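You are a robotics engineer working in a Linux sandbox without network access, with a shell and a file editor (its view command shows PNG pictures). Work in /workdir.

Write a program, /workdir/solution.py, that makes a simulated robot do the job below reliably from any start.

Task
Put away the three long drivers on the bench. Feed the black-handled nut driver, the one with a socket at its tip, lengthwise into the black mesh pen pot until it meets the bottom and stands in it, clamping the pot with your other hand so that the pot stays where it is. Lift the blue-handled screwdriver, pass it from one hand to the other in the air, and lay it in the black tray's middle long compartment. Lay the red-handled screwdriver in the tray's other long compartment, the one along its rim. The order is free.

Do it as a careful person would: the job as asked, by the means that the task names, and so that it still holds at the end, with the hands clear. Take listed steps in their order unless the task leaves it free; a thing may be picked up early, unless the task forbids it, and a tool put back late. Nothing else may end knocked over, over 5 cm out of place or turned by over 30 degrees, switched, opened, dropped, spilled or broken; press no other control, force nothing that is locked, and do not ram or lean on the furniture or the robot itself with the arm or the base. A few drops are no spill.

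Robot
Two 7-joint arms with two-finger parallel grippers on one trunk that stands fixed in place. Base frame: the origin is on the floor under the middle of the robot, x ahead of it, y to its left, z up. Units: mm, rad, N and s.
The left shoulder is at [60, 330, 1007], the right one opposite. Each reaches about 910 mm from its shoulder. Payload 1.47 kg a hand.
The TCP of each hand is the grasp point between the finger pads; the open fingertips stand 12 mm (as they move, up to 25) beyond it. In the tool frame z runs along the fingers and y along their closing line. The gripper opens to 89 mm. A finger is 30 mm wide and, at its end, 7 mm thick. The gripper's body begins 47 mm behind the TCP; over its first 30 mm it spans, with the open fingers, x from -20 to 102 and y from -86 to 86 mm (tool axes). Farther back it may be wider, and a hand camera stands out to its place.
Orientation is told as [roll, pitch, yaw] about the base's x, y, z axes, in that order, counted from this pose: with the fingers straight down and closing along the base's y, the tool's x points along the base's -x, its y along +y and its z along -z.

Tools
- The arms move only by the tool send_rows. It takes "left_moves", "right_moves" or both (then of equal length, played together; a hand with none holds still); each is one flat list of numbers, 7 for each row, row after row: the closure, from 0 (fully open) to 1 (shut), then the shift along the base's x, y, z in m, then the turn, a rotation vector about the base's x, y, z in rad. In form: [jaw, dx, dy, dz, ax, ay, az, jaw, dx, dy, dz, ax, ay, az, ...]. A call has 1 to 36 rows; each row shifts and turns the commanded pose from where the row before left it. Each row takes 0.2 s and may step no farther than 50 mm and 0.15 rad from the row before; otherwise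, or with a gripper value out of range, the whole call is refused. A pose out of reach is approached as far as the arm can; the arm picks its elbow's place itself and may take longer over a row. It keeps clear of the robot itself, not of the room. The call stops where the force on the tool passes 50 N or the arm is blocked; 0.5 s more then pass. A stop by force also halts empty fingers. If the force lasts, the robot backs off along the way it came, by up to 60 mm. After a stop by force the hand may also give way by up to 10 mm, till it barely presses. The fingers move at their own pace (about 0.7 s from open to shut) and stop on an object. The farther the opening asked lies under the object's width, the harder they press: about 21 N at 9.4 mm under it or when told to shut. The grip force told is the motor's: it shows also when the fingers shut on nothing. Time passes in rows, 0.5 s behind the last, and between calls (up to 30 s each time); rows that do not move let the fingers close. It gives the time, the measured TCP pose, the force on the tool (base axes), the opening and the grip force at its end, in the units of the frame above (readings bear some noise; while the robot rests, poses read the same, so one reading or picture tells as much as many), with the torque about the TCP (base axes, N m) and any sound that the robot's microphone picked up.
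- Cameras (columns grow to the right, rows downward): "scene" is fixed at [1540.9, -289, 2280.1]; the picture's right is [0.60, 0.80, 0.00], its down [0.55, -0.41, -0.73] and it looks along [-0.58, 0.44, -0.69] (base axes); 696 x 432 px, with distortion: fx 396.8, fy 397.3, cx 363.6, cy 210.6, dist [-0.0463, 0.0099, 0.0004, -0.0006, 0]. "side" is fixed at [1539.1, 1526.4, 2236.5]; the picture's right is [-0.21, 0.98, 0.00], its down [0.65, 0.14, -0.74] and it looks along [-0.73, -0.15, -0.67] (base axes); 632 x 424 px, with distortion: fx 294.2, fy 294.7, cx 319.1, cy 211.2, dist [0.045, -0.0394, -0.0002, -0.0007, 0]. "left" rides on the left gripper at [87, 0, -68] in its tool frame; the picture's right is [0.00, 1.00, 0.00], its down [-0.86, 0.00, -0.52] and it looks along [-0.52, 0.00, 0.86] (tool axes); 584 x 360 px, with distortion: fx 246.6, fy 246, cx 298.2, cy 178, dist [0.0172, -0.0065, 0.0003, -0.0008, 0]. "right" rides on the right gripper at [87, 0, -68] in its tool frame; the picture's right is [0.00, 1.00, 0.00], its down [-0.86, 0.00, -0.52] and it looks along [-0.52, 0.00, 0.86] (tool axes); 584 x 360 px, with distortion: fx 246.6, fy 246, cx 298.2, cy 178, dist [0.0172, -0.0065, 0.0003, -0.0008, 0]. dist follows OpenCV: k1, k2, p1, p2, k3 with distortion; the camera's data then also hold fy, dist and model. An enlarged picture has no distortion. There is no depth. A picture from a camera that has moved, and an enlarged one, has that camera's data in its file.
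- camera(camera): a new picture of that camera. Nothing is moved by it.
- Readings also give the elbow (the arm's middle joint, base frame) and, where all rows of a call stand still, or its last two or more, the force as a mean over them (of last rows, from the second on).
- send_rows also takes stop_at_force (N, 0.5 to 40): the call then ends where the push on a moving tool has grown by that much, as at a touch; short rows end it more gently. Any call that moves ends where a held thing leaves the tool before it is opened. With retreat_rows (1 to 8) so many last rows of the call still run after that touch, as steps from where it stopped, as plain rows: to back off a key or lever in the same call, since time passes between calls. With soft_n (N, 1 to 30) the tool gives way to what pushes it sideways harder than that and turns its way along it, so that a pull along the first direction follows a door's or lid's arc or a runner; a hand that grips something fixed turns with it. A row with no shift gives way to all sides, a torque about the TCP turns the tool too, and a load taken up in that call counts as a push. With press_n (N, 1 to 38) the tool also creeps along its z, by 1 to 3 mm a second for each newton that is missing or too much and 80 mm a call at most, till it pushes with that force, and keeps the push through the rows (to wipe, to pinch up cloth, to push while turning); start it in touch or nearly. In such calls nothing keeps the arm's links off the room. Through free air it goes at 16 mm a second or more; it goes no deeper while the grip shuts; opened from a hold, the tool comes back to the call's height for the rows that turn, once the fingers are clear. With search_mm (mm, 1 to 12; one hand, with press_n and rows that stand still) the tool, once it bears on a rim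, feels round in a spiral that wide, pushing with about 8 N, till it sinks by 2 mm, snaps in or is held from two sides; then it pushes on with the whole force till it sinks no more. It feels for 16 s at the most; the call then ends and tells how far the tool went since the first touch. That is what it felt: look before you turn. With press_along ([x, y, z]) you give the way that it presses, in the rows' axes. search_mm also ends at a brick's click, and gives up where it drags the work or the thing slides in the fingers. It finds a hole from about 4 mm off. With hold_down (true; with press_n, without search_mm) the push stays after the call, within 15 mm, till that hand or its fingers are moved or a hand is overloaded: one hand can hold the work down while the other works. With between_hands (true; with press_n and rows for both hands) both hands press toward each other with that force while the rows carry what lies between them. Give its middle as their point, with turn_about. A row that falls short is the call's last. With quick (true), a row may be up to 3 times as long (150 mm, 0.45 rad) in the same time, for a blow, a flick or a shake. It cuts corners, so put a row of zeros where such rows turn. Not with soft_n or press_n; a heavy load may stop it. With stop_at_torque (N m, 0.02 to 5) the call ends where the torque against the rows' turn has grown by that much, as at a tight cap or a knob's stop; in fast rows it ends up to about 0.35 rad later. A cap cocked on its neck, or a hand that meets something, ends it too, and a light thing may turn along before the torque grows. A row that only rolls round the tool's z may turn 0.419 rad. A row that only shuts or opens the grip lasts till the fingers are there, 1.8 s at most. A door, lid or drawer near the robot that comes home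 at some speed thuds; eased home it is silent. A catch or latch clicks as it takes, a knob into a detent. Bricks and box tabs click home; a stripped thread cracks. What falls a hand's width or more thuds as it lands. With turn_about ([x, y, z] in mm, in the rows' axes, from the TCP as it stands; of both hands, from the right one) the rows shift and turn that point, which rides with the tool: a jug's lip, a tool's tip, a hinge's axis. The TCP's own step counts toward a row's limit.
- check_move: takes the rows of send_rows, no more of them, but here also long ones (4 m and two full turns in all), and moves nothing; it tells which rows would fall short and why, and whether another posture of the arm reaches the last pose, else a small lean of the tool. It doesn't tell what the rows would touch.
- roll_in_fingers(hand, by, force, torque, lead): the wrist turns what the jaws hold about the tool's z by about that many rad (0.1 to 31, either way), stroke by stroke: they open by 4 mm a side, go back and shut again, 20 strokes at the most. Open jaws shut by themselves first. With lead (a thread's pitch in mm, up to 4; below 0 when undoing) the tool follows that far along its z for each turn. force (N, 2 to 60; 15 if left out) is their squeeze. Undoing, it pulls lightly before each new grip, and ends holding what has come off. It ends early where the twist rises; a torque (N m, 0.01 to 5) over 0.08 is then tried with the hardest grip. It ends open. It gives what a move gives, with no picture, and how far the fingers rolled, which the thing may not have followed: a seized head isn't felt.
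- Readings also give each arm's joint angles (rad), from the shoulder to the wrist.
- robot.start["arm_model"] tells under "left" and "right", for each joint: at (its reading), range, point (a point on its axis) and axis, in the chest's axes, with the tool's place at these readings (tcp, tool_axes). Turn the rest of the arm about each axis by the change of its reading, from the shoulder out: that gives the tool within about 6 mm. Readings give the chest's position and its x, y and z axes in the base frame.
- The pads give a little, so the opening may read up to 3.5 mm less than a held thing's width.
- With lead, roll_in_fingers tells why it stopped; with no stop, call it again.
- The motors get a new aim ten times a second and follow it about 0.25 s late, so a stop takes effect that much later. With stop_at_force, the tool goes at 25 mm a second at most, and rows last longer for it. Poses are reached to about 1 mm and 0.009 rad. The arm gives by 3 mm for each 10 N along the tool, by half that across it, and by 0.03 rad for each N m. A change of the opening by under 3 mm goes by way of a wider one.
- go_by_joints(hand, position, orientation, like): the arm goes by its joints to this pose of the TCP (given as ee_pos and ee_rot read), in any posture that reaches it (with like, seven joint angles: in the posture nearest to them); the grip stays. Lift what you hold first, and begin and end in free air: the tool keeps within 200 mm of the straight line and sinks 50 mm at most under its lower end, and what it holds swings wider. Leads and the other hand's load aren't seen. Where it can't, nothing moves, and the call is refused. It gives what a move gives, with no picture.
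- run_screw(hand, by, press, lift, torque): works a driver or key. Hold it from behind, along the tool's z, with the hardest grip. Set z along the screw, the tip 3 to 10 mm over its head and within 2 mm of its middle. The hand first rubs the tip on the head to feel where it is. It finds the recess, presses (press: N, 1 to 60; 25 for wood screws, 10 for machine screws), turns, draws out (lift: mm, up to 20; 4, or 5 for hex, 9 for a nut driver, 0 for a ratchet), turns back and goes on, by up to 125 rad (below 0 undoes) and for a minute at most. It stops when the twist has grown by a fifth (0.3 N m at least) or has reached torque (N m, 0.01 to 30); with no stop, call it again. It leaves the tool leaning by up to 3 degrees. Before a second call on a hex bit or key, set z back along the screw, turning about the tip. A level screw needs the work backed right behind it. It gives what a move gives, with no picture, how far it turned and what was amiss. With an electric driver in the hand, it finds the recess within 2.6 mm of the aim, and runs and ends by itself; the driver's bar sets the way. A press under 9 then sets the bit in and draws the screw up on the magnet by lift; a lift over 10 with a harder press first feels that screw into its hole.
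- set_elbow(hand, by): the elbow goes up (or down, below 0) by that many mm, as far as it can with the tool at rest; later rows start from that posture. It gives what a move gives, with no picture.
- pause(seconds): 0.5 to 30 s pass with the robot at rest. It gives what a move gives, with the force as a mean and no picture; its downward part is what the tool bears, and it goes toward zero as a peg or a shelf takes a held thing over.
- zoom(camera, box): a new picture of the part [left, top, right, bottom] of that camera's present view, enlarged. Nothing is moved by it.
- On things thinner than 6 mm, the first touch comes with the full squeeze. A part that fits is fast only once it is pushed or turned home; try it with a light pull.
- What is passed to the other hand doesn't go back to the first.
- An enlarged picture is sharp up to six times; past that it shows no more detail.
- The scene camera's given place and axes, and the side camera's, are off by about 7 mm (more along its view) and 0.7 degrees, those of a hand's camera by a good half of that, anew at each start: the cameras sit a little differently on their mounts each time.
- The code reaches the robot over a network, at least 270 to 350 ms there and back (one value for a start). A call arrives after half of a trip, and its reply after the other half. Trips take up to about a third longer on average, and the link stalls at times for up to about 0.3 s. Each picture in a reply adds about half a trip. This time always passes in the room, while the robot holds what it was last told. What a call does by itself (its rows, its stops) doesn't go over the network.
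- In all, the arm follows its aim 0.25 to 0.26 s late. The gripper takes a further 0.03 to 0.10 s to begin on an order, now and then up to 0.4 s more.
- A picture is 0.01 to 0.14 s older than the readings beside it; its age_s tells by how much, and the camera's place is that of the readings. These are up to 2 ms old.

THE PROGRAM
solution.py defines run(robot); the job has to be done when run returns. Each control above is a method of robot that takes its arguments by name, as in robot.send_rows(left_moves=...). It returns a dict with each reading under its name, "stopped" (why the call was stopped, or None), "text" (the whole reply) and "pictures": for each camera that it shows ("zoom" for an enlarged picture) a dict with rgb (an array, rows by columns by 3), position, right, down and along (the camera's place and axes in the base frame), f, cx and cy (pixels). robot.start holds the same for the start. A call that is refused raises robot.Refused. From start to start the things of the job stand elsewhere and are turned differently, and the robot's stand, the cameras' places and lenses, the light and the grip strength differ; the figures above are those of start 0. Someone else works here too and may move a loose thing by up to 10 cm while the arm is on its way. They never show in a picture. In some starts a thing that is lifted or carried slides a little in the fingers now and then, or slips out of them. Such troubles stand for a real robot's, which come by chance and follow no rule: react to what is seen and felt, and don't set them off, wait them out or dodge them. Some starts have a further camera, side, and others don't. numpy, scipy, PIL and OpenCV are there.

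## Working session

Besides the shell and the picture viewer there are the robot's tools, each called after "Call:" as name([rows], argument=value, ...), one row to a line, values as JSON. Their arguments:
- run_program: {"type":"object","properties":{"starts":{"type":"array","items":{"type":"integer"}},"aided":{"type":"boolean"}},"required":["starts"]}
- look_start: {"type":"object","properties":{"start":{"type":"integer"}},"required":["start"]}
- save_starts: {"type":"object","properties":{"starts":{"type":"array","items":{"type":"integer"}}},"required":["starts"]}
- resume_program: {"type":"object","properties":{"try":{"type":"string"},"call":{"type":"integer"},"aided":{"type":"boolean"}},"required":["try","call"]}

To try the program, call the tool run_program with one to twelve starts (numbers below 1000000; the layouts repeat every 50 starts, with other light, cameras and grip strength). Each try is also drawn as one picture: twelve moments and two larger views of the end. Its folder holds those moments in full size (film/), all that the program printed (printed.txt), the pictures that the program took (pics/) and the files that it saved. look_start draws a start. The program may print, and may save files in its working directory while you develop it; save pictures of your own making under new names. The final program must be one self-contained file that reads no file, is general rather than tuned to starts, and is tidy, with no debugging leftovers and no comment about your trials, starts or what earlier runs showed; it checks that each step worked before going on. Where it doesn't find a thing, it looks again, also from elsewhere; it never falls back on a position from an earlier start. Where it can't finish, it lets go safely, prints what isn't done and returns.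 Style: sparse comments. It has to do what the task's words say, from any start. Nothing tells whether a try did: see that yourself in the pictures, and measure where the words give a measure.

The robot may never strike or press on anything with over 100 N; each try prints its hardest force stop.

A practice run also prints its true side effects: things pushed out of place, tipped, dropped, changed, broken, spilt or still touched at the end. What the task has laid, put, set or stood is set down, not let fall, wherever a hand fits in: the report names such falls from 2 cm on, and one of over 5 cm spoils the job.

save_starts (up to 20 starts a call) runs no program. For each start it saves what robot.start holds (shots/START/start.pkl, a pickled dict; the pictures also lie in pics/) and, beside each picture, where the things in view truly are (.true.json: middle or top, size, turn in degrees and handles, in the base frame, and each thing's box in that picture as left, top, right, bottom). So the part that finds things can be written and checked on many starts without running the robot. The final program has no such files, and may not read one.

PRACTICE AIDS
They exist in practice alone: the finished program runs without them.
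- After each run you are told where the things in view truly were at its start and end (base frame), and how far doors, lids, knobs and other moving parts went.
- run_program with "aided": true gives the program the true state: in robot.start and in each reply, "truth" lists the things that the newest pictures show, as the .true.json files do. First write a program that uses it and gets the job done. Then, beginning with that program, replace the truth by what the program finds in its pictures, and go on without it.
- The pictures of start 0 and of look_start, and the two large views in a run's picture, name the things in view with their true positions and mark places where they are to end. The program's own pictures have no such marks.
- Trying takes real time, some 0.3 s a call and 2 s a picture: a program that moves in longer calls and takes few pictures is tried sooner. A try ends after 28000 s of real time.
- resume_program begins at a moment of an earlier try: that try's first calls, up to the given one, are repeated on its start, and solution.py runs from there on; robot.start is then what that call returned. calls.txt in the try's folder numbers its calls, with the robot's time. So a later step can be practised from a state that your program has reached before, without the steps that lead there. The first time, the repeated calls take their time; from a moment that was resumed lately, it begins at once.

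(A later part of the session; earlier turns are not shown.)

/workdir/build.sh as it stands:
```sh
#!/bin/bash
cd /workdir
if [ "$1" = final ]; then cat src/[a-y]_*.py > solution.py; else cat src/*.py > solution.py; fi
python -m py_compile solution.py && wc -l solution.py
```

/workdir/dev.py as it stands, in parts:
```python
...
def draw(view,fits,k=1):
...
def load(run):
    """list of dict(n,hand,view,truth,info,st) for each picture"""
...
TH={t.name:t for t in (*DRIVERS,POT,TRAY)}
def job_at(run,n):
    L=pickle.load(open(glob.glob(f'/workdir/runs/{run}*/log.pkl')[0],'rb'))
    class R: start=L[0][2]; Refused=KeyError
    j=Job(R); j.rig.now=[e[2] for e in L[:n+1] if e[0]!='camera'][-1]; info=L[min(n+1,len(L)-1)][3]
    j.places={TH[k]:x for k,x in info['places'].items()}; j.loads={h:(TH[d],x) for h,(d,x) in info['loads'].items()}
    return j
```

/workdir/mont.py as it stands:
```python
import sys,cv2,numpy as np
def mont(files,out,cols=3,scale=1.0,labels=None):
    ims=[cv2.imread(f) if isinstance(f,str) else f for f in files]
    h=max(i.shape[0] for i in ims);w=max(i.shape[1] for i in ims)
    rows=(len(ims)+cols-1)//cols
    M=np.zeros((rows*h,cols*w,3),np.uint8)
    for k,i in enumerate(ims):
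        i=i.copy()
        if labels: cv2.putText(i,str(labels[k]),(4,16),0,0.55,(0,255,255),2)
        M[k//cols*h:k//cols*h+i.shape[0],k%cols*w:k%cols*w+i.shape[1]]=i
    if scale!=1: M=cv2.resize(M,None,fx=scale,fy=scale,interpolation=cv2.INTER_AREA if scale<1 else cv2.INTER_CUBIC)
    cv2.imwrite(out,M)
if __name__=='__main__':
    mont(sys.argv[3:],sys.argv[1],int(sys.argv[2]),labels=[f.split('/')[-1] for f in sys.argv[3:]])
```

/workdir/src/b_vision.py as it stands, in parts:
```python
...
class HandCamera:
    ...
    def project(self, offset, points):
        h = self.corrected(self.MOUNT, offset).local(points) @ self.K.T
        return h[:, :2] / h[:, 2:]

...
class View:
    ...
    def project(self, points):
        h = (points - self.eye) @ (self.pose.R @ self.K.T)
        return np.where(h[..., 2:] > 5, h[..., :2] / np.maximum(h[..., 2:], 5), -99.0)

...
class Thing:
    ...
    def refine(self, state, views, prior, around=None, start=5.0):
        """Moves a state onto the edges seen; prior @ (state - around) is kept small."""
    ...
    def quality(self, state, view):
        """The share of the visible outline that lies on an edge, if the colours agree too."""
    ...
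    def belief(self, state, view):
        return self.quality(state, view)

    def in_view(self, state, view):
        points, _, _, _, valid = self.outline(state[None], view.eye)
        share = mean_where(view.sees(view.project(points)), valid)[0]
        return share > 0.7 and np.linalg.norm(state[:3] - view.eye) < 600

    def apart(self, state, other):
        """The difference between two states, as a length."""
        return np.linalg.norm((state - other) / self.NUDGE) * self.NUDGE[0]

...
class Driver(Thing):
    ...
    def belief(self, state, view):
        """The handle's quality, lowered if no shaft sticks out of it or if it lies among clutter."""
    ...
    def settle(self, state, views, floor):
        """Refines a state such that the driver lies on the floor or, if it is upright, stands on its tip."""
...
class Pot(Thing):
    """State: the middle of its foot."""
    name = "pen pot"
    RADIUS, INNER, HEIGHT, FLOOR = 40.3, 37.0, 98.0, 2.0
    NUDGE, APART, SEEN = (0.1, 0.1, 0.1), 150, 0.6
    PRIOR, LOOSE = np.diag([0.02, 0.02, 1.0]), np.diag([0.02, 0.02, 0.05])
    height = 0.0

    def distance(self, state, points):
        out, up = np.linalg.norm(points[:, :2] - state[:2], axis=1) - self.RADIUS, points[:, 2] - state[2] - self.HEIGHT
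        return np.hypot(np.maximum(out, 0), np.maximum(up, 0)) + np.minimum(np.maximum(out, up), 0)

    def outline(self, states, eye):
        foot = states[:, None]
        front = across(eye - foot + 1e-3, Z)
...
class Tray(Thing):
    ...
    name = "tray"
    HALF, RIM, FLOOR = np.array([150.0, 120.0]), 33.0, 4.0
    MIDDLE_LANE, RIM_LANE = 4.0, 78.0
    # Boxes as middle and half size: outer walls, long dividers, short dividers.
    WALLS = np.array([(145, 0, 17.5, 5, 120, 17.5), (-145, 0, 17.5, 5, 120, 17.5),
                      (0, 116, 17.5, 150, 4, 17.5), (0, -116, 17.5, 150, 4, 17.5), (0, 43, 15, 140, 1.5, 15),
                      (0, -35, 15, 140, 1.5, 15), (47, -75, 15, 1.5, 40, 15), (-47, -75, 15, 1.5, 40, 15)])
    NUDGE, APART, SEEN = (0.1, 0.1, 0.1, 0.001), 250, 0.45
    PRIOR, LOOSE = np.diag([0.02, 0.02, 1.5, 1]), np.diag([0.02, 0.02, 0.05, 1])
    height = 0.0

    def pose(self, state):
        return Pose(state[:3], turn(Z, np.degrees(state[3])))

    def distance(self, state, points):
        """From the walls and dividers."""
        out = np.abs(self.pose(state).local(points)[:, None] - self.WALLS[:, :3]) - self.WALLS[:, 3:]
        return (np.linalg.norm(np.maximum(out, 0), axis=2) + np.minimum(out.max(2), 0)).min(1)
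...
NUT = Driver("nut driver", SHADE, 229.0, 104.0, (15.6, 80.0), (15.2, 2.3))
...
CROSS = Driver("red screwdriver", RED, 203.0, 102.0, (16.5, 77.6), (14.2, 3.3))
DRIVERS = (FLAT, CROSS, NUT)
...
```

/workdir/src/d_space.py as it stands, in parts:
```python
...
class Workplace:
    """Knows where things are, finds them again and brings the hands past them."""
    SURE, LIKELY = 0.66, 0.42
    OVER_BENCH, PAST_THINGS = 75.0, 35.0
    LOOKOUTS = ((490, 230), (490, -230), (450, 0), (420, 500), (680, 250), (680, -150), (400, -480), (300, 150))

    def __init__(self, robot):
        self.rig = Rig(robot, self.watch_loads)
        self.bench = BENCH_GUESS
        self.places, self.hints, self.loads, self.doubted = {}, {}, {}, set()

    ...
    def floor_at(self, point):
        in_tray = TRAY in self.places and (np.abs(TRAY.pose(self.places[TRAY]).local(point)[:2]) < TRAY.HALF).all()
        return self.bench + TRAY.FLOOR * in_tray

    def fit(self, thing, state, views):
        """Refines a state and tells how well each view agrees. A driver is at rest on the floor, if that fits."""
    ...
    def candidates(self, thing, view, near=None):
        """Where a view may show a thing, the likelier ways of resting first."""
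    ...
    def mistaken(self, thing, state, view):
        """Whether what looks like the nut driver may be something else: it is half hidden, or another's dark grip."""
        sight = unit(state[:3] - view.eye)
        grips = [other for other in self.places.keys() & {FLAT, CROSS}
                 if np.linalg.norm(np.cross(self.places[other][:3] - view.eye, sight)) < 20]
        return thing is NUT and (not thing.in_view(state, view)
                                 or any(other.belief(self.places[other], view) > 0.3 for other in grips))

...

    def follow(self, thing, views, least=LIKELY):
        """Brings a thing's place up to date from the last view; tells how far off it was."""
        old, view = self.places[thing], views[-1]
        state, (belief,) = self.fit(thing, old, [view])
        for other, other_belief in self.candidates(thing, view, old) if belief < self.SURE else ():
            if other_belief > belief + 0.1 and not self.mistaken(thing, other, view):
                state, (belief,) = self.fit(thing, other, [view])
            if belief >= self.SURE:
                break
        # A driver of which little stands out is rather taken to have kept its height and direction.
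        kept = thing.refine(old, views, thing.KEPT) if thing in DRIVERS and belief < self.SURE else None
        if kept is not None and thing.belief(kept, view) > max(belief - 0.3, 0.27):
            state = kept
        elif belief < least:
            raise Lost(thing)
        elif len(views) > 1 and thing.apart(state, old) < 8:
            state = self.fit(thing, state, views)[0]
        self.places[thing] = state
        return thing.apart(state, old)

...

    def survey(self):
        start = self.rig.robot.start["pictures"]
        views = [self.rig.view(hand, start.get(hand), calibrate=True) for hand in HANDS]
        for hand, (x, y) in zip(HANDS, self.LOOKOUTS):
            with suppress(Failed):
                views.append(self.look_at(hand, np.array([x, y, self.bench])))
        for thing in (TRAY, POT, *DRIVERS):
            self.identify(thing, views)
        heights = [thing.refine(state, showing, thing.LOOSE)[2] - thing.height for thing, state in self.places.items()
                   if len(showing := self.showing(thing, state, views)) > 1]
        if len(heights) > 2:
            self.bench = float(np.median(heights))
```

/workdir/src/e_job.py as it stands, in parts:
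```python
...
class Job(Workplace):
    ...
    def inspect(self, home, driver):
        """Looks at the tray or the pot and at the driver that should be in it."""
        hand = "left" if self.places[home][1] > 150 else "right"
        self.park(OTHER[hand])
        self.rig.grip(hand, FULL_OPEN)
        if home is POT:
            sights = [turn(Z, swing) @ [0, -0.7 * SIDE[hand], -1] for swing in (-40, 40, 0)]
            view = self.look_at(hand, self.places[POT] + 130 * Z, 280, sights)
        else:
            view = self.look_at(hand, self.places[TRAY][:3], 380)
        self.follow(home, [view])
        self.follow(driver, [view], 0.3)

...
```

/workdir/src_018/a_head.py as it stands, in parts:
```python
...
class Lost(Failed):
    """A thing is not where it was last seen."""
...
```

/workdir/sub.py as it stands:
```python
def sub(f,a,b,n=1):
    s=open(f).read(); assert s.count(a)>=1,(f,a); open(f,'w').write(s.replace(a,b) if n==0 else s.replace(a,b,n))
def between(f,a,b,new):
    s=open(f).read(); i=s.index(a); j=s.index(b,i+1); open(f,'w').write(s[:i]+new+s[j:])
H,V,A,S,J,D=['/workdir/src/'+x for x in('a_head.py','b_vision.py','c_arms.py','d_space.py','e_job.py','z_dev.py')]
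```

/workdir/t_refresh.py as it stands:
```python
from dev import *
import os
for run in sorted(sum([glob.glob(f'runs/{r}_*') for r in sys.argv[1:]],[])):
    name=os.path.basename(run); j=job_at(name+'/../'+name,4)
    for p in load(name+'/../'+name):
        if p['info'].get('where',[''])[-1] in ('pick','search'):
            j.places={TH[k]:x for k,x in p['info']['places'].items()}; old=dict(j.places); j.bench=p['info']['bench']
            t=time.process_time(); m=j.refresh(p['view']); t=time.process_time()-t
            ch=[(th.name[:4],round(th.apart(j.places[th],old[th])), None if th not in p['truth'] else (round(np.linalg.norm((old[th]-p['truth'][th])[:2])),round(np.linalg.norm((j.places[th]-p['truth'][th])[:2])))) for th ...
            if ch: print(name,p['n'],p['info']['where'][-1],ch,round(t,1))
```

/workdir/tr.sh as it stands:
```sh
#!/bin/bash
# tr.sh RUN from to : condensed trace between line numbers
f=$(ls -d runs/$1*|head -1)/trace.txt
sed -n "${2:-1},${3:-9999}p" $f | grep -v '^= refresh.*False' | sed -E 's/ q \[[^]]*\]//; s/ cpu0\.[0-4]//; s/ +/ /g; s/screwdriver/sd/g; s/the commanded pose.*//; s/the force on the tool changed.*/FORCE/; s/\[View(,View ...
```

```bash
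cd /workdir; cat > t_q.py <<'E'
from dev import *
ims=[];lab=[]
for name,ns,th in (('024_start209',(31,33,45),NUT),('020_start43',(10,),NUT),('020_start42',(77,),CROSS)):
    j=job_at(name,4)
    for p in load(name):
        if p['n'] in ns:
            j.places={TH[k]:x for k,x in p['info']['places'].items()}; j.bench=p['info']['bench']; old=j.places[th]; v=p['view']
            a=th.refine(old,[v],th.PRIOR,start=9.); f=th.refine(old,[v],th.LOOSE,start=7.); s=th.settle(f,[v],j.floor_at(f[:3])); k=th.refine(old,[v],th.KEPT)
            print(name,p['n'],j.bench,p['truth'].get(th))
            for nm,x in (('old',old),('show',a),('free',f),('settle',s),('kept',k)): print('   ',nm,x,round(th.belief(x,v),2),round(th.quality(x,v),2))
            for nm,x in (('kept',k),('free',f)):
                im=draw(v,[(th,x)],2); c=(v.project(x[:3])*2).astype(int); im=cv2.copyMakeBorder(im,200,200,200,200,0); ims.append(im[c[1]+50:c[1]+350,c[0]+50:c[0]+350]); lab.append(f"{p['n']} {nm}")
mont(ims,'v/a.png',5,labels=lab,scale=1)
E
python t_q.py
```

```text
024_start209 31 750.0953090581945 [409.59 314.73 765.     1.     0.05   0.  ]
    old [408.87 315.88 765.16   1.     0.04  -0.04] 0.45 0.46
    show [410.25 320.19 765.22   1.    -0.05  -0.04] 0.42 0.45
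    free [431.12 341.05 788.71   0.97   0.19   0.15] 0.74 0.74
    settle [412.71 318.34 765.38   0.99   0.1   -0.04] 0.41 0.41
    kept [410.66 317.36 765.26   1.     0.04  -0.04] 0.48 0.48
024_start209 33 750.0953090581945 [409.59 314.73 765.     1.     0.05   0.  ]
    old [408.87 315.88 765.16   1.     0.04  -0.04] 0.37 0.38
    show [414.32 323.05 765.29   1.    -0.01  -0.04] 0.35 0.36
    free [429.56 340.   778.4    0.98   0.2    0.09] 0.67 0.74
    settle [411.17 323.75 765.29   1.     0.05  -0.04] 0.44 0.45
    kept [410.   317.05 765.29   1.     0.04  -0.04] 0.54 0.56
024_start209 45 750.0953090581945 [409.59 314.73 765.     1.     0.05   0.  ]
    old [408.87 315.88 765.16   1.     0.04  -0.04] 0.29 0.31
    show [410.27 320.9  765.29   1.    -0.06  -0.04] 0.28 0.31
    free [429.76 336.63 779.26   0.98   0.18   0.11] 0.72 0.76
    settle [409.53 323.08 765.24   1.     0.05  -0.04] 0.36 0.39
    kept [409.88 316.7  765.32   1.     0.04  -0.04] 0.32 0.34
020_start43 10 748.6100270137048 [580.  107.5 765.    0.    1.    0. ]
    old [580.23 107.89 764.11   0.01   1.    -0.04] 0.06 0.06
    show [582.12 108.94 764.15   0.01   1.    -0.04] 0.4 0.5
    free [573.86 101.19 775.3    0.08   0.99  -0.12] 0.67 0.67
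    settle [580.23 111.52 763.87   0.08   1.    -0.04] 0.31 0.35
    kept [582.12 108.86 764.18   0.01   1.    -0.04] 0.43 0.5
020_start42 77 747.8659283411894 [ 547. -190.  769.   -1.    0.    0.]
    old [ 547.69 -188.31  766.06   -1.     -0.01   -0.06] 0.07 0.07
    show [ 545.48 -204.84  766.13   -0.99    0.14   -0.06] 0.11 0.11
    free [ 546.33 -195.73  769.43   -0.99    0.1    -0.06] 0.25 0.25
    settle [ 545.43 -205.19  766.14   -0.99    0.14   -0.06] 0.1 0.1
    kept [ 547.15 -198.74  766.31   -1.     -0.01   -0.06] 0.29 0.29
```

View /workdir/v/a.png

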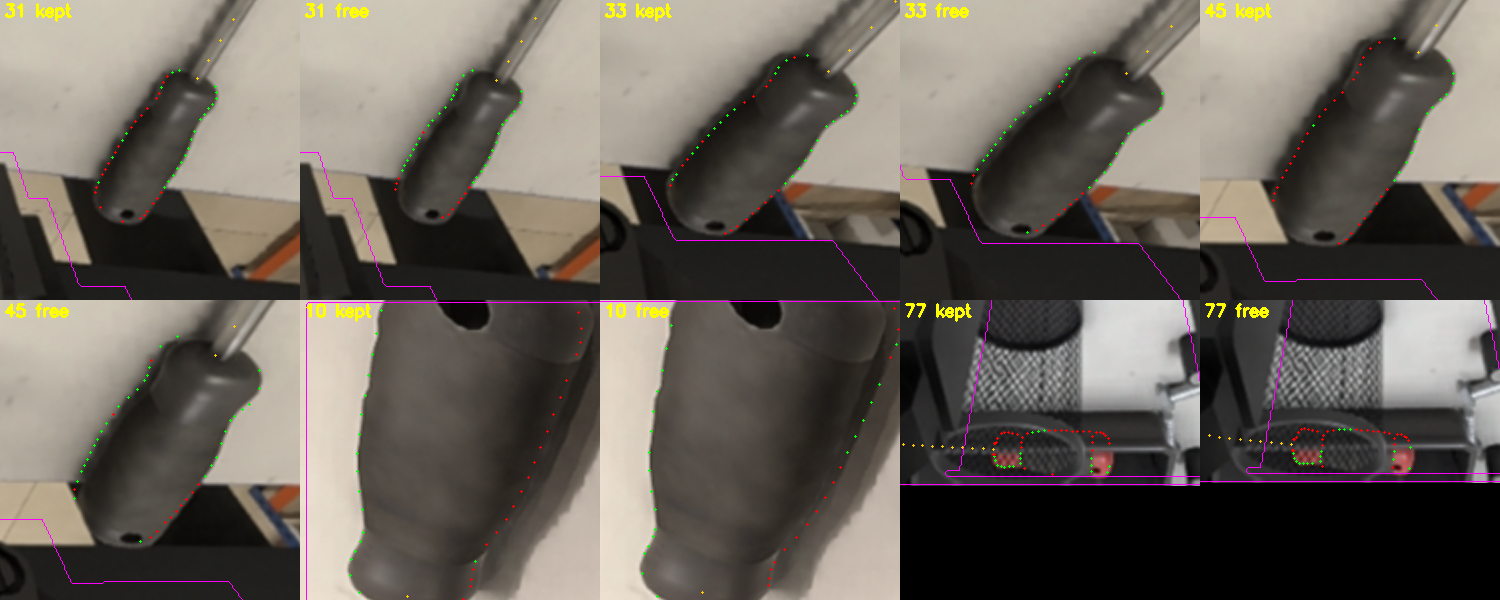

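```bash
cd /workdir; python - <<'E'
from sub import *
between(S,'    def follow(self, thing, views, least=LIKELY):','    def survey(','''    def staying(self, thing, views):
        """A thing's state if it has kept its height and direction, and how well the last view agrees."""
        state = thing.refine(self.places[thing], views, thing.KEPT)
        return state, thing.belief(state, views[-1])

    def follow(self, thing, views, least=LIKELY):
        """Brings a thing's place up to date from the last view; tells how far off it was."""
        old, view = self.places[thing], views[-1]
        state, (belief,) = self.fit(thing, old, [view])
        for other, other_belief in self.candidates(thing, view, old) if belief < self.SURE else ():
            if other_belief > belief + 0.1 and not self.mistaken(thing, other, view):
                state, (belief,) = self.fit(thing, other, [view])
            if belief >= self.SURE:
                break
        kept, kept_belief = self.staying(thing, views)
        if thing in DRIVERS and belief < self.SURE and kept_belief > max(belief - 0.3, self.FAINT):
            state = kept
        elif belief < least:
            raise Lost(thing)
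        elif len(views) > 1 and thing.apart(state, old) < 8:
            state = self.fit(thing, state, views)[0]
        self.places[thing] = state
        return thing.apart(state, old)

    def refresh(self, view, without=()):
        """Looks after the things that this view should show; tells whether one has moved."""
        moved = False
        for thing, state in list(self.places.items()):
            if thing not in without and thing.in_view(state, view) and self.staying(thing, [view])[1] < self.FAINT:
                with suppress(Lost):
                    moved |= self.follow(thing, [view], self.SURE) > 8
        return moved

''')
sub(S,"    SURE, LIKELY = 0.66, 0.42","    SURE, LIKELY, FAINT = 0.66, 0.42, 0.27")
sub(V,"""    PRIOR, LOOSE = np.diag([0.02, 0.02, 1.0]), np.diag([0.02, 0.02, 0.05])
    height = 0.0""","""    PRIOR, LOOSE = np.diag([0.02, 0.02, 1.0]), np.diag([0.02, 0.02, 0.05])
    KEPT, height = PRIOR, 0.0""")
sub(V,"""np.diag([0.02, 0.02, 0.05, 1])
    height = 0.0""","""np.diag([0.02, 0.02, 0.05, 1])
    KEPT, height = PRIOR, 0.0""")
sub(J,"self.follow(driver, [view], 0.3)","self.follow(driver, [view], self.FAINT)")
E
(python t_refresh.py 020 021 > v/s1.txt & python t_refresh.py 024 022 > v/s2.txt; wait); cat v/s1.txt v/s2.txt | awk '{print}' | grep -v "([0-9][0-9]*, [0-4]))\]"; echo; cat v/s1.txt v/s2.txt | wc -l
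```

```text
020_start41 39 pick [('blue', 102, (113, 12))] 0.2

27
```

```bash
cd /workdir; awk 'length>120{print FILENAME": "FNR}' src/[a-y]_*.py; ./build.sh
```

```text
1683 solution.py
```

Call:
run_program(starts=[212,213,214,215,216,217,218,219,220,221,222,223], aided=true)

```text
start 212: the program ran to its end; ended at 996 s after 308 calls; force stops 0; side effects: none; picture: runs/025_start212/film.png
truly, at the start (base frame, mm): pen pot middle [512.0, -90.0, 799.0], turned 10.0 degrees; nut driver middle [580.0, 170.0, 765.0], turned 90.0 degrees; instrument stand middle [74.0, 2120.0, 1025.0], turned 0.0 degrees; flat screwdriver middle [465.0, 385.0, 765.0], turned -152.0 degrees; tool tray top [500.0, -366.0, 754.0], turned 0.0 degrees; cross screwdriver middle [409.0, 114.0, 765.0], turned 88.0 degrees; tool tray top [500.0, -293.0, 754.0], turned 0.0 degrees; block battery middle [660.0, 25.0, 774.0], turned 30.0 degrees
truly, at the end (base frame, mm): pen pot middle [512.0, -93.0, 799.0], turned 10.0 degrees; nut driver middle [516.0, -56.0, 851.0], turned -93.0 degrees; instrument stand middle [74.0, 2120.0, 1025.0], turned 0.0 degrees; flat screwdriver middle [500.0, -362.0, 761.0], turned 1.0 degrees; tool tray top [500.0, -366.0, 754.0], turned 0.0 degrees; cross screwdriver middle [498.0, -291.0, 762.0], turned 180.0 degrees; tool tray top [500.0, -293.0, 754.0], turned 0.0 degrees; tool tray middle [500.0, -370.0, 767.0], turned 0.0 degrees; spare rectifier board middle [700.0, -478.0, 770.0], turned 12.0 degrees; sponge middle [710.0, -580.0, 766.0]; aa battery middle [661.0, 334.0, 757.0], turned 40.0 degrees
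truly, parts that move: green multimeter dial turns from -90 (shut) to 90 (open) degrees: -90 at the start, -90 to -90 on the way, -90 at the end
Setback: the red screwdriver has slipped out of the right hand.
Setback: the red screwdriver has slipped out of the right hand.
Setback: the nut driver has slipped out of the left hand.
Setback: the nut driver was not found.
Setback: the nut driver was not found.
Setback: the nut driver was not found.
Setback: the nut driver has slipped out of the left hand.

start 213: the program ran to its end; ended at 356 s after 154 calls; force stops 0; side effects: none; picture: runs/025_start213/film.png
truly, at the start (base frame, mm): pen pot middle [548.0, -130.0, 799.0], turned 70.0 degrees; nut driver middle [594.0, 118.0, 765.0], turned 89.0 degrees; instrument stand middle [74.0, 2120.0, 1025.0], turned 0.0 degrees; flat screwdriver middle [443.0, 226.0, 765.0], turned 17.0 degrees; tool tray top [500.0, -366.0, 754.0], turned 0.0 degrees; cross screwdriver middle [387.0, -88.0, 765.0], turned -90.0 degrees; tool tray top [500.0, -293.0, 754.0], turned 0.0 degrees; tool tray middle [500.0, -370.0, 767.0], turned 0.0 degrees; block battery middle [660.0, 25.0, 774.0], turned 30.0 degrees; bolt middle [650.0, -290.0, 759.0], turned 96.0 degrees; 10 ohm cement resistor middle [670.0, -90.0, 755.0], turned 65.0 degrees; wide capacitor middle [680.0, -340.0, 763.0], turned -10.0 degrees; red test prod middle [692.0, 79.0, 756.0], turned 9.0 degrees; tall capacitor middle [658.0, -160.0, 765.0], turned -90.0 degrees; insulating tape middle [725.0, -25.0, 759.0], turned 0.0 degrees; spare rectifier board middle [700.0, -478.0, 770.0], turned 12.0 degrees
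truly, at the end (base frame, mm): pen pot middle [550.0, -130.0, 799.0], turned 69.0 degrees; nut driver middle [541.0, -95.0, 868.0], turned -97.0 degrees; instrument stand middle [74.0, 2120.0, 1025.0], turned 0.0 degrees; flat screwdriver middle [499.0, -364.0, 761.0], turned 0.0 degrees; tool tray top [500.0, -365.0, 754.0], turned 0.0 degrees; cross screwdriver middle [497.0, -290.0, 769.0], turned 180.0 degrees; tool tray top [500.0, -292.0, 754.0], turned 0.0 degrees; tool tray middle [500.0, -369.0, 767.0], turned 0.0 degrees; spare rectifier board middle [700.0, -478.0, 770.0], turned 12.0 degrees; sponge middle [710.0, -580.0, 766.0]; aa battery middle [661.0, 334.0, 757.0], turned 40.0 degrees
truly, parts that move: green multimeter dial turns from -90 (shut) to 90 (open) degrees: -90 at the start, -90 to -90 on the way, -90 at the end
Setback: the blue screwdriver has slipped out of the left hand.
Setback: the nut driver has slipped out of the left hand.

start 214: the program ran to its end; ended at 242 s after 111 calls; force stops 0; side effects: none; picture: runs/025_start214/film.png
truly, at the start (base frame, mm): pen pot middle [512.0, -40.0, 799.0], turned 50.0 degrees; nut driver middle [580.0, 270.0, 765.0], turned 90.0 degrees; instrument stand middle [74.0, 2220.0, 1025.0], turned 0.0 degrees; flat screwdriver middle [397.0, 361.0, 765.0], turned 80.0 degrees; tool tray top [500.0, -266.0, 754.0], turned 0.0 degrees; cross screwdriver middle [397.0, 12.0, 765.0], turned -81.0 degrees; tool tray top [500.0, -193.0, 754.0], turned 0.0 degrees; tool tray middle [500.0, -270.0, 767.0], turned 0.0 degrees; block battery middle [660.0, 125.0, 774.0], turned 30.0 degrees
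truly, at the end (base frame, mm): pen pot middle [512.0, -40.0, 799.0], turned 49.0 degrees; nut driver middle [511.0, -1.0, 868.0], turned -95.0 degrees; instrument stand middle [74.0, 2220.0, 1025.0], turned 0.0 degrees; flat screwdriver middle [500.0, -264.0, 761.0], turned -1.0 degrees; tool tray top [500.0, -265.0, 754.0], turned 0.0 degrees; cross screwdriver middle [498.0, -190.0, 769.0], turned -180.0 degrees; tool tray top [500.0, -192.0, 754.0], turned 0.0 degrees; tool tray middle [500.0, -269.0, 767.0], turned 0.0 degrees; aa battery middle [661.0, 434.0, 757.0], turned 40.0 degrees; sponge middle [710.0, -480.0, 766.0]; spare rectifier board middle [700.0, -378.0, 770.0], turned 12.0 degrees
truly, parts that move: green multimeter dial turns from -90 (shut) to 90 (open) degrees: -90 at the start, -90 to -90 on the way, -90 at the end

start 215: the program ran to its end; ended at 251 s after 116 calls; force stops 0; side effects: none; picture: runs/025_start215/film.png
truly, at the start (base frame, mm): pen pot middle [546.0, 66.0, 799.0], turned -62.0 degrees; nut driver middle [580.0, 270.0, 765.0], turned 90.0 degrees; instrument stand middle [74.0, 2220.0, 1025.0], turned 0.0 degrees; flat screwdriver middle [498.0, 346.0, 765.0], turned -98.0 degrees; tool tray top [500.0, -266.0, 754.0], turned 0.0 degrees; cross screwdriver middle [392.0, 168.0, 765.0], turned -85.0 degrees; tool tray top [500.0, -193.0, 754.0], turned 0.0 degrees; tool tray middle [500.0, -270.0, 767.0], turned 0.0 degrees; block battery middle [660.0, 125.0, 774.0], turned 30.0 degrees; bolt middle [650.0, -190.0, 759.0], turned 96.0 degrees; tall capacitor middle [658.0, -60.0, 765.0], turned -90.0 degrees; bolt middle [665.0, -115.0, 759.0], turned 25.0 degrees; red test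 prod middle [692.0, 179.0, 756.0], turned 9.0 degrees
truly, at the end (base frame, mm): pen pot middle [545.0, 66.0, 799.0], turned -61.0 degrees; nut driver middle [537.0, 104.0, 868.0], turned -82.0 degrees; instrument stand middle [74.0, 2220.0, 1025.0], turned 0.0 degrees; flat screwdriver middle [500.0, -266.0, 761.0], turned 0.0 degrees; tool tray top [500.0, -266.0, 754.0], turned 0.0 degrees; cross screwdriver middle [498.0, -193.0, 769.0], turned -180.0 degrees; tool tray top [500.0, -193.0, 754.0], turned 0.0 degrees; tool tray middle [500.0, -270.0, 767.0], turned 0.0 degrees; aa battery middle [661.0, 434.0, 757.0], turned 40.0 degrees; sponge middle [710.0, -480.0, 766.0]; spare rectifier board middle [700.0, -378.0, 770.0], turned 12.0 degrees
truly, parts that move: green multimeter dial turns from -90 (shut) to 90 (open) degrees: -90 at the start, -90 to -90 on the way, -90 at the end; top bench drawer slides from 0 (shut) to 360 (open) mm: 0 at the start, 0 to 0 on the way, 0 at the end

start 216: the program ran to its end; ended at 260 s after 122 calls; force stops 0; side effects: none; picture: runs/025_start216/film.png
truly, at the start (base frame, mm): pen pot middle [543.0, -23.0, 799.0], turned -84.0 degrees; nut driver middle [580.0, 270.0, 765.0], turned 90.0 degrees; instrument stand middle [74.0, 2220.0, 1025.0], turned 0.0 degrees; flat screwdriver middle [493.0, 499.0, 765.0], turned 26.0 degrees; tool tray top [500.0, -266.0, 754.0], turned 0.0 degrees; cross screwdriver middle [407.0, 61.0, 765.0], turned 79.0 degrees; tool tray top [500.0, -193.0, 754.0], turned 0.0 degrees; tool tray middle [500.0, -270.0, 767.0], turned 0.0 degrees; bolt middle [650.0, -190.0, 759.0], turned 96.0 degrees; bolt middle [665.0, -115.0, 759.0], turned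 25.0 degrees; tall capacitor middle [658.0, -60.0, 765.0], turned -90.0 degrees; wide capacitor middle [680.0, -240.0, 763.0], turned -10.0 degrees; worn eraser middle [699.0, -300.0, 755.0], turned 40.0 degrees; 10 ohm cement resistor middle [670.0, 10.0, 755.0], turned 65.0 degrees; slim capacitor middle [735.0, -90.0, 762.0], turned -50.0 degrees; spare rectifier board middle [700.0, -378.0, 770.0], turned 12.0 degrees
truly, at the end (base frame, mm): pen pot middle [542.0, -23.0, 799.0], turned -83.0 degrees; nut driver middle [536.0, 17.0, 867.0], turned -74.0 degrees; instrument stand middle [74.0, 2220.0, 1025.0], turned 0.0 degrees; flat screwdriver middle [499.0, -266.0, 761.0], turned -1.0 degrees; tool tray top [500.0, -266.0, 754.0], turned 0.0 degrees; cross screwdriver middle [499.0, -194.0, 769.0], turned -180.0 degrees; tool tray top [500.0, -193.0, 754.0], turned 0.0 degrees; tool tray middle [500.0, -270.0, 767.0], turned 0.0 degrees; aa battery middle [661.0, 434.0, 757.0], turned 40.0 degrees; sponge middle [710.0, -480.0, 766.0]; spare rectifier board middle [700.0, -378.0, 770.0], turned 12.0 degrees
truly, parts that move: green multimeter dial turns from -90 (shut) to 90 (open) degrees: -90 at the start, -90 to -90 on the way, -90 at the end
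Setback: the nut driver has slipped out of the left hand.

start 217: the program ran to its end; ended at 242 s after 112 calls; force stops 0; side effects: none; picture: runs/025_start217/film.png
truly, at the start (base frame, mm): pen pot middle [425.0, -123.0, 799.0], turned 79.0 degrees; nut driver middle [580.0, 190.0, 765.0], turned -80.0 degrees; instrument stand middle [74.0, 2120.0, 1025.0], turned 0.0 degrees; flat screwdriver middle [511.0, 116.0, 765.0], turned 90.0 degrees; tool tray top [500.0, -366.0, 754.0], turned 0.0 degrees; cross screwdriver middle [408.0, 38.0, 765.0], turned 71.0 degrees; tool tray top [500.0, -293.0, 754.0], turned 0.0 degrees; tool tray middle [500.0, -370.0, 767.0], turned 0.0 degrees; block battery middle [660.0, 25.0, 774.0], turned 30.0 degrees; bolt middle [650.0, -290.0, 759.0], turned 96.0 degrees; tall capacitor middle [658.0, -160.0, 765.0], turned -90.0 degrees; bolt middle [665.0, -215.0, 759.0], turned 25.0 degrees
truly, at the end (base frame, mm): pen pot middle [423.0, -123.0, 799.0], turned 79.0 degrees; nut driver middle [430.0, -84.0, 868.0], turned -90.0 degrees; instrument stand middle [74.0, 2120.0, 1025.0], turned 0.0 degrees; flat screwdriver middle [499.0, -366.0, 761.0], turned 0.0 degrees; tool tray top [500.0, -366.0, 754.0], turned 0.0 degrees; cross screwdriver middle [499.0, -294.0, 769.0], turned -180.0 degrees; tool tray top [500.0, -293.0, 754.0], turned 0.0 degrees; tool tray middle [500.0, -370.0, 767.0], turned 0.0 degrees; spare rectifier board middle [700.0, -478.0, 770.0], turned 12.0 degrees; sponge middle [710.0, -580.0, 766.0]; aa battery middle [661.0, 334.0, 757.0], turned 40.0 degrees; worn eraser middle [699.0, -400.0, 755.0], turned 40.0 degrees
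truly, parts that move: green multimeter dial turns from -90 (shut) to 90 (open) degrees: -90 at the start, -90 to -90 on the way, -90 at the end

start 218: the program ran to its end; ended at 263 s after 112 calls; force stops 0; side effects: none; picture: runs/025_start218/film.png
truly, at the start (base frame, mm): pen pot middle [505.0, -151.0, 799.0], turned 89.0 degrees; nut driver middle [530.0, 170.0, 765.0], turned 90.0 degrees; instrument stand middle [24.0, 2120.0, 1025.0], turned 0.0 degrees; flat screwdriver middle [449.0, 83.0, 765.0], turned -93.0 degrees; tool tray top [450.0, -366.0, 754.0], turned 0.0 degrees; cross screwdriver middle [380.0, 50.0, 765.0], turned 90.0 degrees; tool tray top [450.0, -293.0, 754.0], turned 0.0 degrees; tool tray middle [450.0, -370.0, 767.0], turned 0.0 degrees; bolt middle [600.0, -290.0, 759.0], turned 96.0 degrees; wide capacitor middle [630.0, -340.0, 763.0], turned -10.0 degrees; bolt middle [615.0, -215.0, 759.0], turned 25.0 degrees; worn eraser middle [649.0, -400.0, 755.0], turned 40.0 degrees; tall capacitor middle [608.0, -160.0, 765.0], turned -90.0 degrees; spare rectifier board middle [650.0, -478.0, 770.0], turned 12.0 degrees; slim capacitor middle [685.0, -190.0, 762.0], turned -50.0 degrees; 10 ohm cement resistor middle [620.0, -90.0, 755.0], turned 65.0 degrees
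truly, at the end (base frame, mm): pen pot middle [506.0, -151.0, 799.0], turned 89.0 degrees; nut driver middle [507.0, -110.0, 867.0], turned -98.0 degrees; instrument stand middle [24.0, 2120.0, 1025.0], turned 0.0 degrees; flat screwdriver middle [453.0, -357.0, 761.0], turned 178.0 degrees; tool tray top [450.0, -364.0, 754.0], turned 1.0 degrees; cross screwdriver middle [449.0, -290.0, 769.0], turned -179.0 degrees; tool tray top [449.0, -291.0, 754.0], turned 1.0 degrees; tool tray middle [450.0, -367.0, 767.0], turned 1.0 degrees; spare rectifier board middle [650.0, -478.0, 770.0], turned 12.0 degrees; sponge middle [660.0, -580.0, 766.0]; worn eraser middle [649.0, -400.0, 755.0], turned 40.0 degrees; aa battery middle [611.0, 334.0, 757.0], turned 40.0 degrees; wide capacitor middle [630.0, -340.0, 763.0], turned -10.0 degrees; bolt middle [600.0, -290.0, 759.0], turned 96.0 degrees
truly, parts that move: green multimeter dial turns from -90 (shut) to 90 (open) degrees: -90 at the start, -90 to -90 on the way, -90 at the end

start 219: the program ran to its end; ended at 236 s after 111 calls; force stops 0; side effects: none; picture: runs/025_start219/film.png
truly, at the start (base frame, mm): pen pot middle [596.0, -5.0, 799.0], turned -143.0 degrees; nut driver middle [594.0, 215.0, 765.0], turned 66.0 degrees; instrument stand middle [124.0, 2170.0, 1025.0], turned 0.0 degrees; flat screwdriver middle [544.0, 394.0, 765.0], turned -5.0 degrees; tool tray top [550.0, -316.0, 754.0], turned 0.0 degrees; cross screwdriver middle [457.0, 134.0, 765.0], turned -78.0 degrees; tool tray top [550.0, -243.0, 754.0], turned 0.0 degrees; tool tray middle [550.0, -320.0, 767.0], turned 0.0 degrees
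truly, at the end (base frame, mm): pen pot middle [595.0, -4.0, 799.0], turned -142.0 degrees; nut driver middle [594.0, 35.0, 867.0], turned -109.0 degrees; instrument stand middle [124.0, 2170.0, 1025.0], turned 0.0 degrees; flat screwdriver middle [548.0, -315.0, 761.0], turned 0.0 degrees; tool tray top [550.0, -316.0, 754.0], turned 0.0 degrees; cross screwdriver middle [549.0, -242.0, 769.0], turned -180.0 degrees; tool tray top [550.0, -243.0, 754.0], turned 0.0 degrees; tool tray middle [550.0, -320.0, 767.0], turned 0.0 degrees
truly, parts that move: green multimeter dial turns from -90 (shut) to 90 (open) degrees: -90 at the start, -90 to -90 on the way, -90 at the end

start 220: the program ran to its end; ended at 239 s after 110 calls; force stops 0; side effects: none; picture: runs/025_start220/film.png
truly, at the start (base frame, mm): pen pot middle [527.0, -116.0, 799.0], turned 78.0 degrees; nut driver middle [580.0, 170.0, 765.0], turned 90.0 degrees; instrument stand middle [74.0, 2120.0, 1025.0], turned 0.0 degrees; flat screwdriver middle [507.0, 379.0, 765.0], turned 7.0 degrees; tool tray top [500.0, -366.0, 754.0], turned 0.0 degrees; cross screwdriver middle [417.0, 98.0, 765.0], turned -107.0 degrees; tool tray top [500.0, -293.0, 754.0], turned 0.0 degrees
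truly, at the end (base frame, mm): pen pot middle [526.0, -116.0, 799.0], turned 78.0 degrees; nut driver middle [527.0, -77.0, 868.0], turned -95.0 degrees; instrument stand middle [74.0, 2120.0, 1025.0], turned 0.0 degrees; flat screwdriver middle [499.0, -366.0, 761.0], turned 0.0 degrees; tool tray top [501.0, -366.0, 754.0], turned 0.0 degrees; cross screwdriver middle [499.0, -292.0, 769.0], turned -180.0 degrees; tool tray top [501.0, -293.0, 754.0], turned 0.0 degrees; tool tray middle [501.0, -370.0, 767.0], turned 0.0 degrees; spare rectifier board middle [700.0, -478.0, 770.0], turned 12.0 degrees; sponge middle [710.0, -580.0, 766.0]; aa battery middle [661.0, 334.0, 757.0], turned 40.0 degrees
truly, parts that move: green multimeter dial turns from -90 (shut) to 90 (open) degrees: -90 at the start, -90 to -90 on the way, -90 at the end

start 221: the program ran to its end; ended at 249 s after 110 calls; force stops 0; side effects: none; picture: runs/025_start221/film.png
truly, at the start (base frame, mm): pen pot middle [628.0, -81.0, 799.0], turned 70.0 degrees; nut driver middle [630.0, 170.0, 765.0], turned 90.0 degrees; instrument stand middle [124.0, 2120.0, 1025.0], turned 0.0 degrees; flat screwdriver middle [568.0, 272.0, 765.0], turned -88.0 degrees; tool tray top [550.0, -366.0, 754.0], turned 0.0 degrees; cross screwdriver middle [504.0, 65.0, 765.0], turned 85.0 degrees; tool tray top [550.0, -293.0, 754.0], turned 0.0 degrees; tool tray middle [550.0, -370.0, 767.0], turned 0.0 degrees
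truly, at the end (base frame, mm): pen pot middle [628.0, -81.0, 799.0], turned 70.0 degrees; nut driver middle [626.0, -42.0, 867.0], turned -108.0 degrees; instrument stand middle [124.0, 2120.0, 1025.0], turned 0.0 degrees; flat screwdriver middle [549.0, -364.0, 761.0], turned 0.0 degrees; tool tray top [550.0, -366.0, 754.0], turned 0.0 degrees; cross screwdriver middle [551.0, -293.0, 769.0], turned -180.0 degrees; tool tray top [550.0, -293.0, 754.0], turned 0.0 degrees; tool tray middle [550.0, -370.0, 767.0], turned 0.0 degrees
truly, parts that move: green multimeter dial turns from -90 (shut) to 90 (open) degrees: -90 at the start, -90 to -90 on the way, -90 at the end

start 222: the program ran to its end; ended at 250 s after 113 calls; force stops 0; side effects: none; picture: runs/025_start222/film.png
truly, at the start (base frame, mm): pen pot middle [454.0, -116.0, 799.0], turned -105.0 degrees; nut driver middle [580.0, 220.0, 765.0], turned 90.0 degrees; instrument stand middle [74.0, 2170.0, 1025.0], turned 0.0 degrees; flat screwdriver middle [511.0, 202.0, 765.0], turned 99.0 degrees; tool tray top [500.0, -316.0, 754.0], turned 0.0 degrees; cross screwdriver middle [405.0, 182.0, 765.0], turned -110.0 degrees; tool tray top [500.0, -243.0, 754.0], turned 0.0 degrees; tool tray middle [500.0, -320.0, 767.0], turned 0.0 degrees
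truly, at the end (base frame, mm): pen pot middle [454.0, -116.0, 799.0], turned -105.0 degrees; nut driver middle [469.0, -78.0, 864.0], turned -121.0 degrees; instrument stand middle [74.0, 2170.0, 1025.0], turned 0.0 degrees; flat screwdriver middle [499.0, -313.0, 761.0], turned 1.0 degrees; tool tray top [500.0, -316.0, 754.0], turned 0.0 degrees; cross screwdriver middle [497.0, -244.0, 769.0], turned -180.0 degrees; tool tray top [500.0, -243.0, 754.0], turned 0.0 degrees; tool tray middle [500.0, -320.0, 767.0], turned 0.0 degrees; aa battery middle [661.0, 384.0, 757.0], turned 40.0 degrees; spare rectifier board middle [700.0, -428.0, 770.0], turned 12.0 degrees; sponge middle [710.0, -530.0, 766.0]
truly, parts that move: green multimeter dial turns from -90 (shut) to 90 (open) degrees: -90 at the start, -90 to -90 on the way, -90 at the end

start 223: the program ran to its end; ended at 252 s after 114 calls; force stops 0; side effects: none; picture: runs/025_start223/film.png
truly, at the start (base frame, mm): pen pot middle [471.0, -78.0, 799.0], turned 132.0 degrees; nut driver middle [630.0, 220.0, 765.0], turned 90.0 degrees; instrument stand middle [124.0, 2170.0, 1025.0], turned 0.0 degrees; flat screwdriver middle [539.0, 324.0, 765.0], turned -69.0 degrees; tool tray top [550.0, -316.0, 754.0], turned 0.0 degrees; cross screwdriver middle [488.0, 44.0, 765.0], turned -176.0 degrees; tool tray top [550.0, -243.0, 754.0], turned 0.0 degrees; tool tray middle [550.0, -320.0, 767.0], turned 0.0 degrees
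truly, at the end (base frame, mm): pen pot middle [471.0, -78.0, 799.0], turned 132.0 degrees; nut driver middle [471.0, -39.0, 867.0], turned -93.0 degrees; instrument stand middle [124.0, 2170.0, 1025.0], turned 0.0 degrees; flat screwdriver middle [550.0, -316.0, 761.0], turned 0.0 degrees; tool tray top [550.0, -316.0, 754.0], turned 0.0 degrees; cross screwdriver middle [549.0, -242.0, 769.0], turned -179.0 degrees; tool tray top [550.0, -243.0, 754.0], turned 0.0 degrees; tool tray middle [550.0, -320.0, 767.0], turned 0.0 degrees
truly, parts that move: green multimeter dial turns from -90 (shut) to 90 (open) degrees: -90 at the start, -90 to -90 on the way, -90 at the end
```

```bash
cd /workdir; ./tr.sh 025_start212 1 900 140 | sed -n '/^! .*nut.*Slipped/,$p' | grep -v "send\|go_b" | awk '!/camera/{print last" "$0; last=""; next}{last=$1}' | head -90
```

```text
 ! pick(nut driver,{'left': 0, 'right': 3},{33.0: 0, 55.0: 1, 89.0: 3, 124.0: 8}) Slipped('the nut driver has slipped out of the left hand')
 ! stand() Slipped('the nut driver has slipped out of the left hand')
 > withdraw()
 > search(nut driver)
263 = identify(nut driver,) -> False None cpu2.0
267 = identify(nut driver,) -> True [513.12 -82.95 897.26 0.1 0.56 -0.82] cpu13.4
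 = in_place(nut driver) -> False 
 > stand()
 > pick(nut driver,{'left': 0, 'right': 3},{33.0: 0, 55.0: 1, 89.0: 3, 124.0: 8})
 = plan_pick(nut driver,{'left': 0, 'right': 3},{33.0: 0, 55.0: 1, 89.0: 3, 124.0: 8}) -> [left,[33.00,1,0,[ 0.01 -0.76 -0.64],62.57],[0.22 0
270 = follow(nut driver,) -> 9.10 [514.87 -74.03 896.9 0.09 0.56 -0.82] cpu1.0
 ! follow(red sd,,0.66) Lost('the red sd is not where it was')
 ! follow(blue sd,,0.66) Lost('the blue sd is not where it was')
272 = follow(nut driver,) -> 9.33 [515.28 -81.42 891.88 0.08 0.61 -0.79] cpu0.9
 = plan_pick(nut driver,{'left': 0, 'right': 3},{33.0: 0, 55.0: 1, 89.0: 3, 124.0: 8}) -> [left,[33.00,1,0,[ 0.01 -0.74 -0.67],62.57],[0.24 0
276 = follow(nut driver,) -> 0.68 [515.36 -82.02 892.18 0.08 0.61 -0.79] cpu1.1
 ! follow(red sd,,0.66) Lost('the red sd is not where it was')
 ! follow(blue sd,,0.66) Lost('the blue sd is not where it was')
278 = follow(nut driver,) -> 0.68 [515.14 -81.38 892.18 0.08 0.61 -0.79] cpu1.1
 ! follow(red sd,,0.66) Lost('the red sd is not where it was')
 ! follow(blue sd,,0.66) Lost('the blue sd is not where it was')
283 = check_load(left,) -> 1.23 [20.04 -0. 14.02 1. -0. 0. ]
 > clamp(right)
287 = follow(pen pot,) -> 1.11 [511.11 -92.04 752.04]
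289 = follow(pen pot,) -> 0.37 [511.19 -92.34 752.24]
 > feed(left)
294 = check_load(left,) -> 5.70 [20.05 -0. 14.62 1. -0. -0.03]
296 = check_load(left,) -> 0.42 [19.99 -0. 14.66 1. -0. -0.03]
 > inspect(pen pot,nut driver)
307 = follow(pen pot,) -> 1.08 [511.01 -92.45 751.18]
 = follow(nut driver,,0.27) -> 41.84 [517.5 -22.79 904.01 -0.03 -0.51 -0.86]
 = in_place(nut driver) -> True 
```

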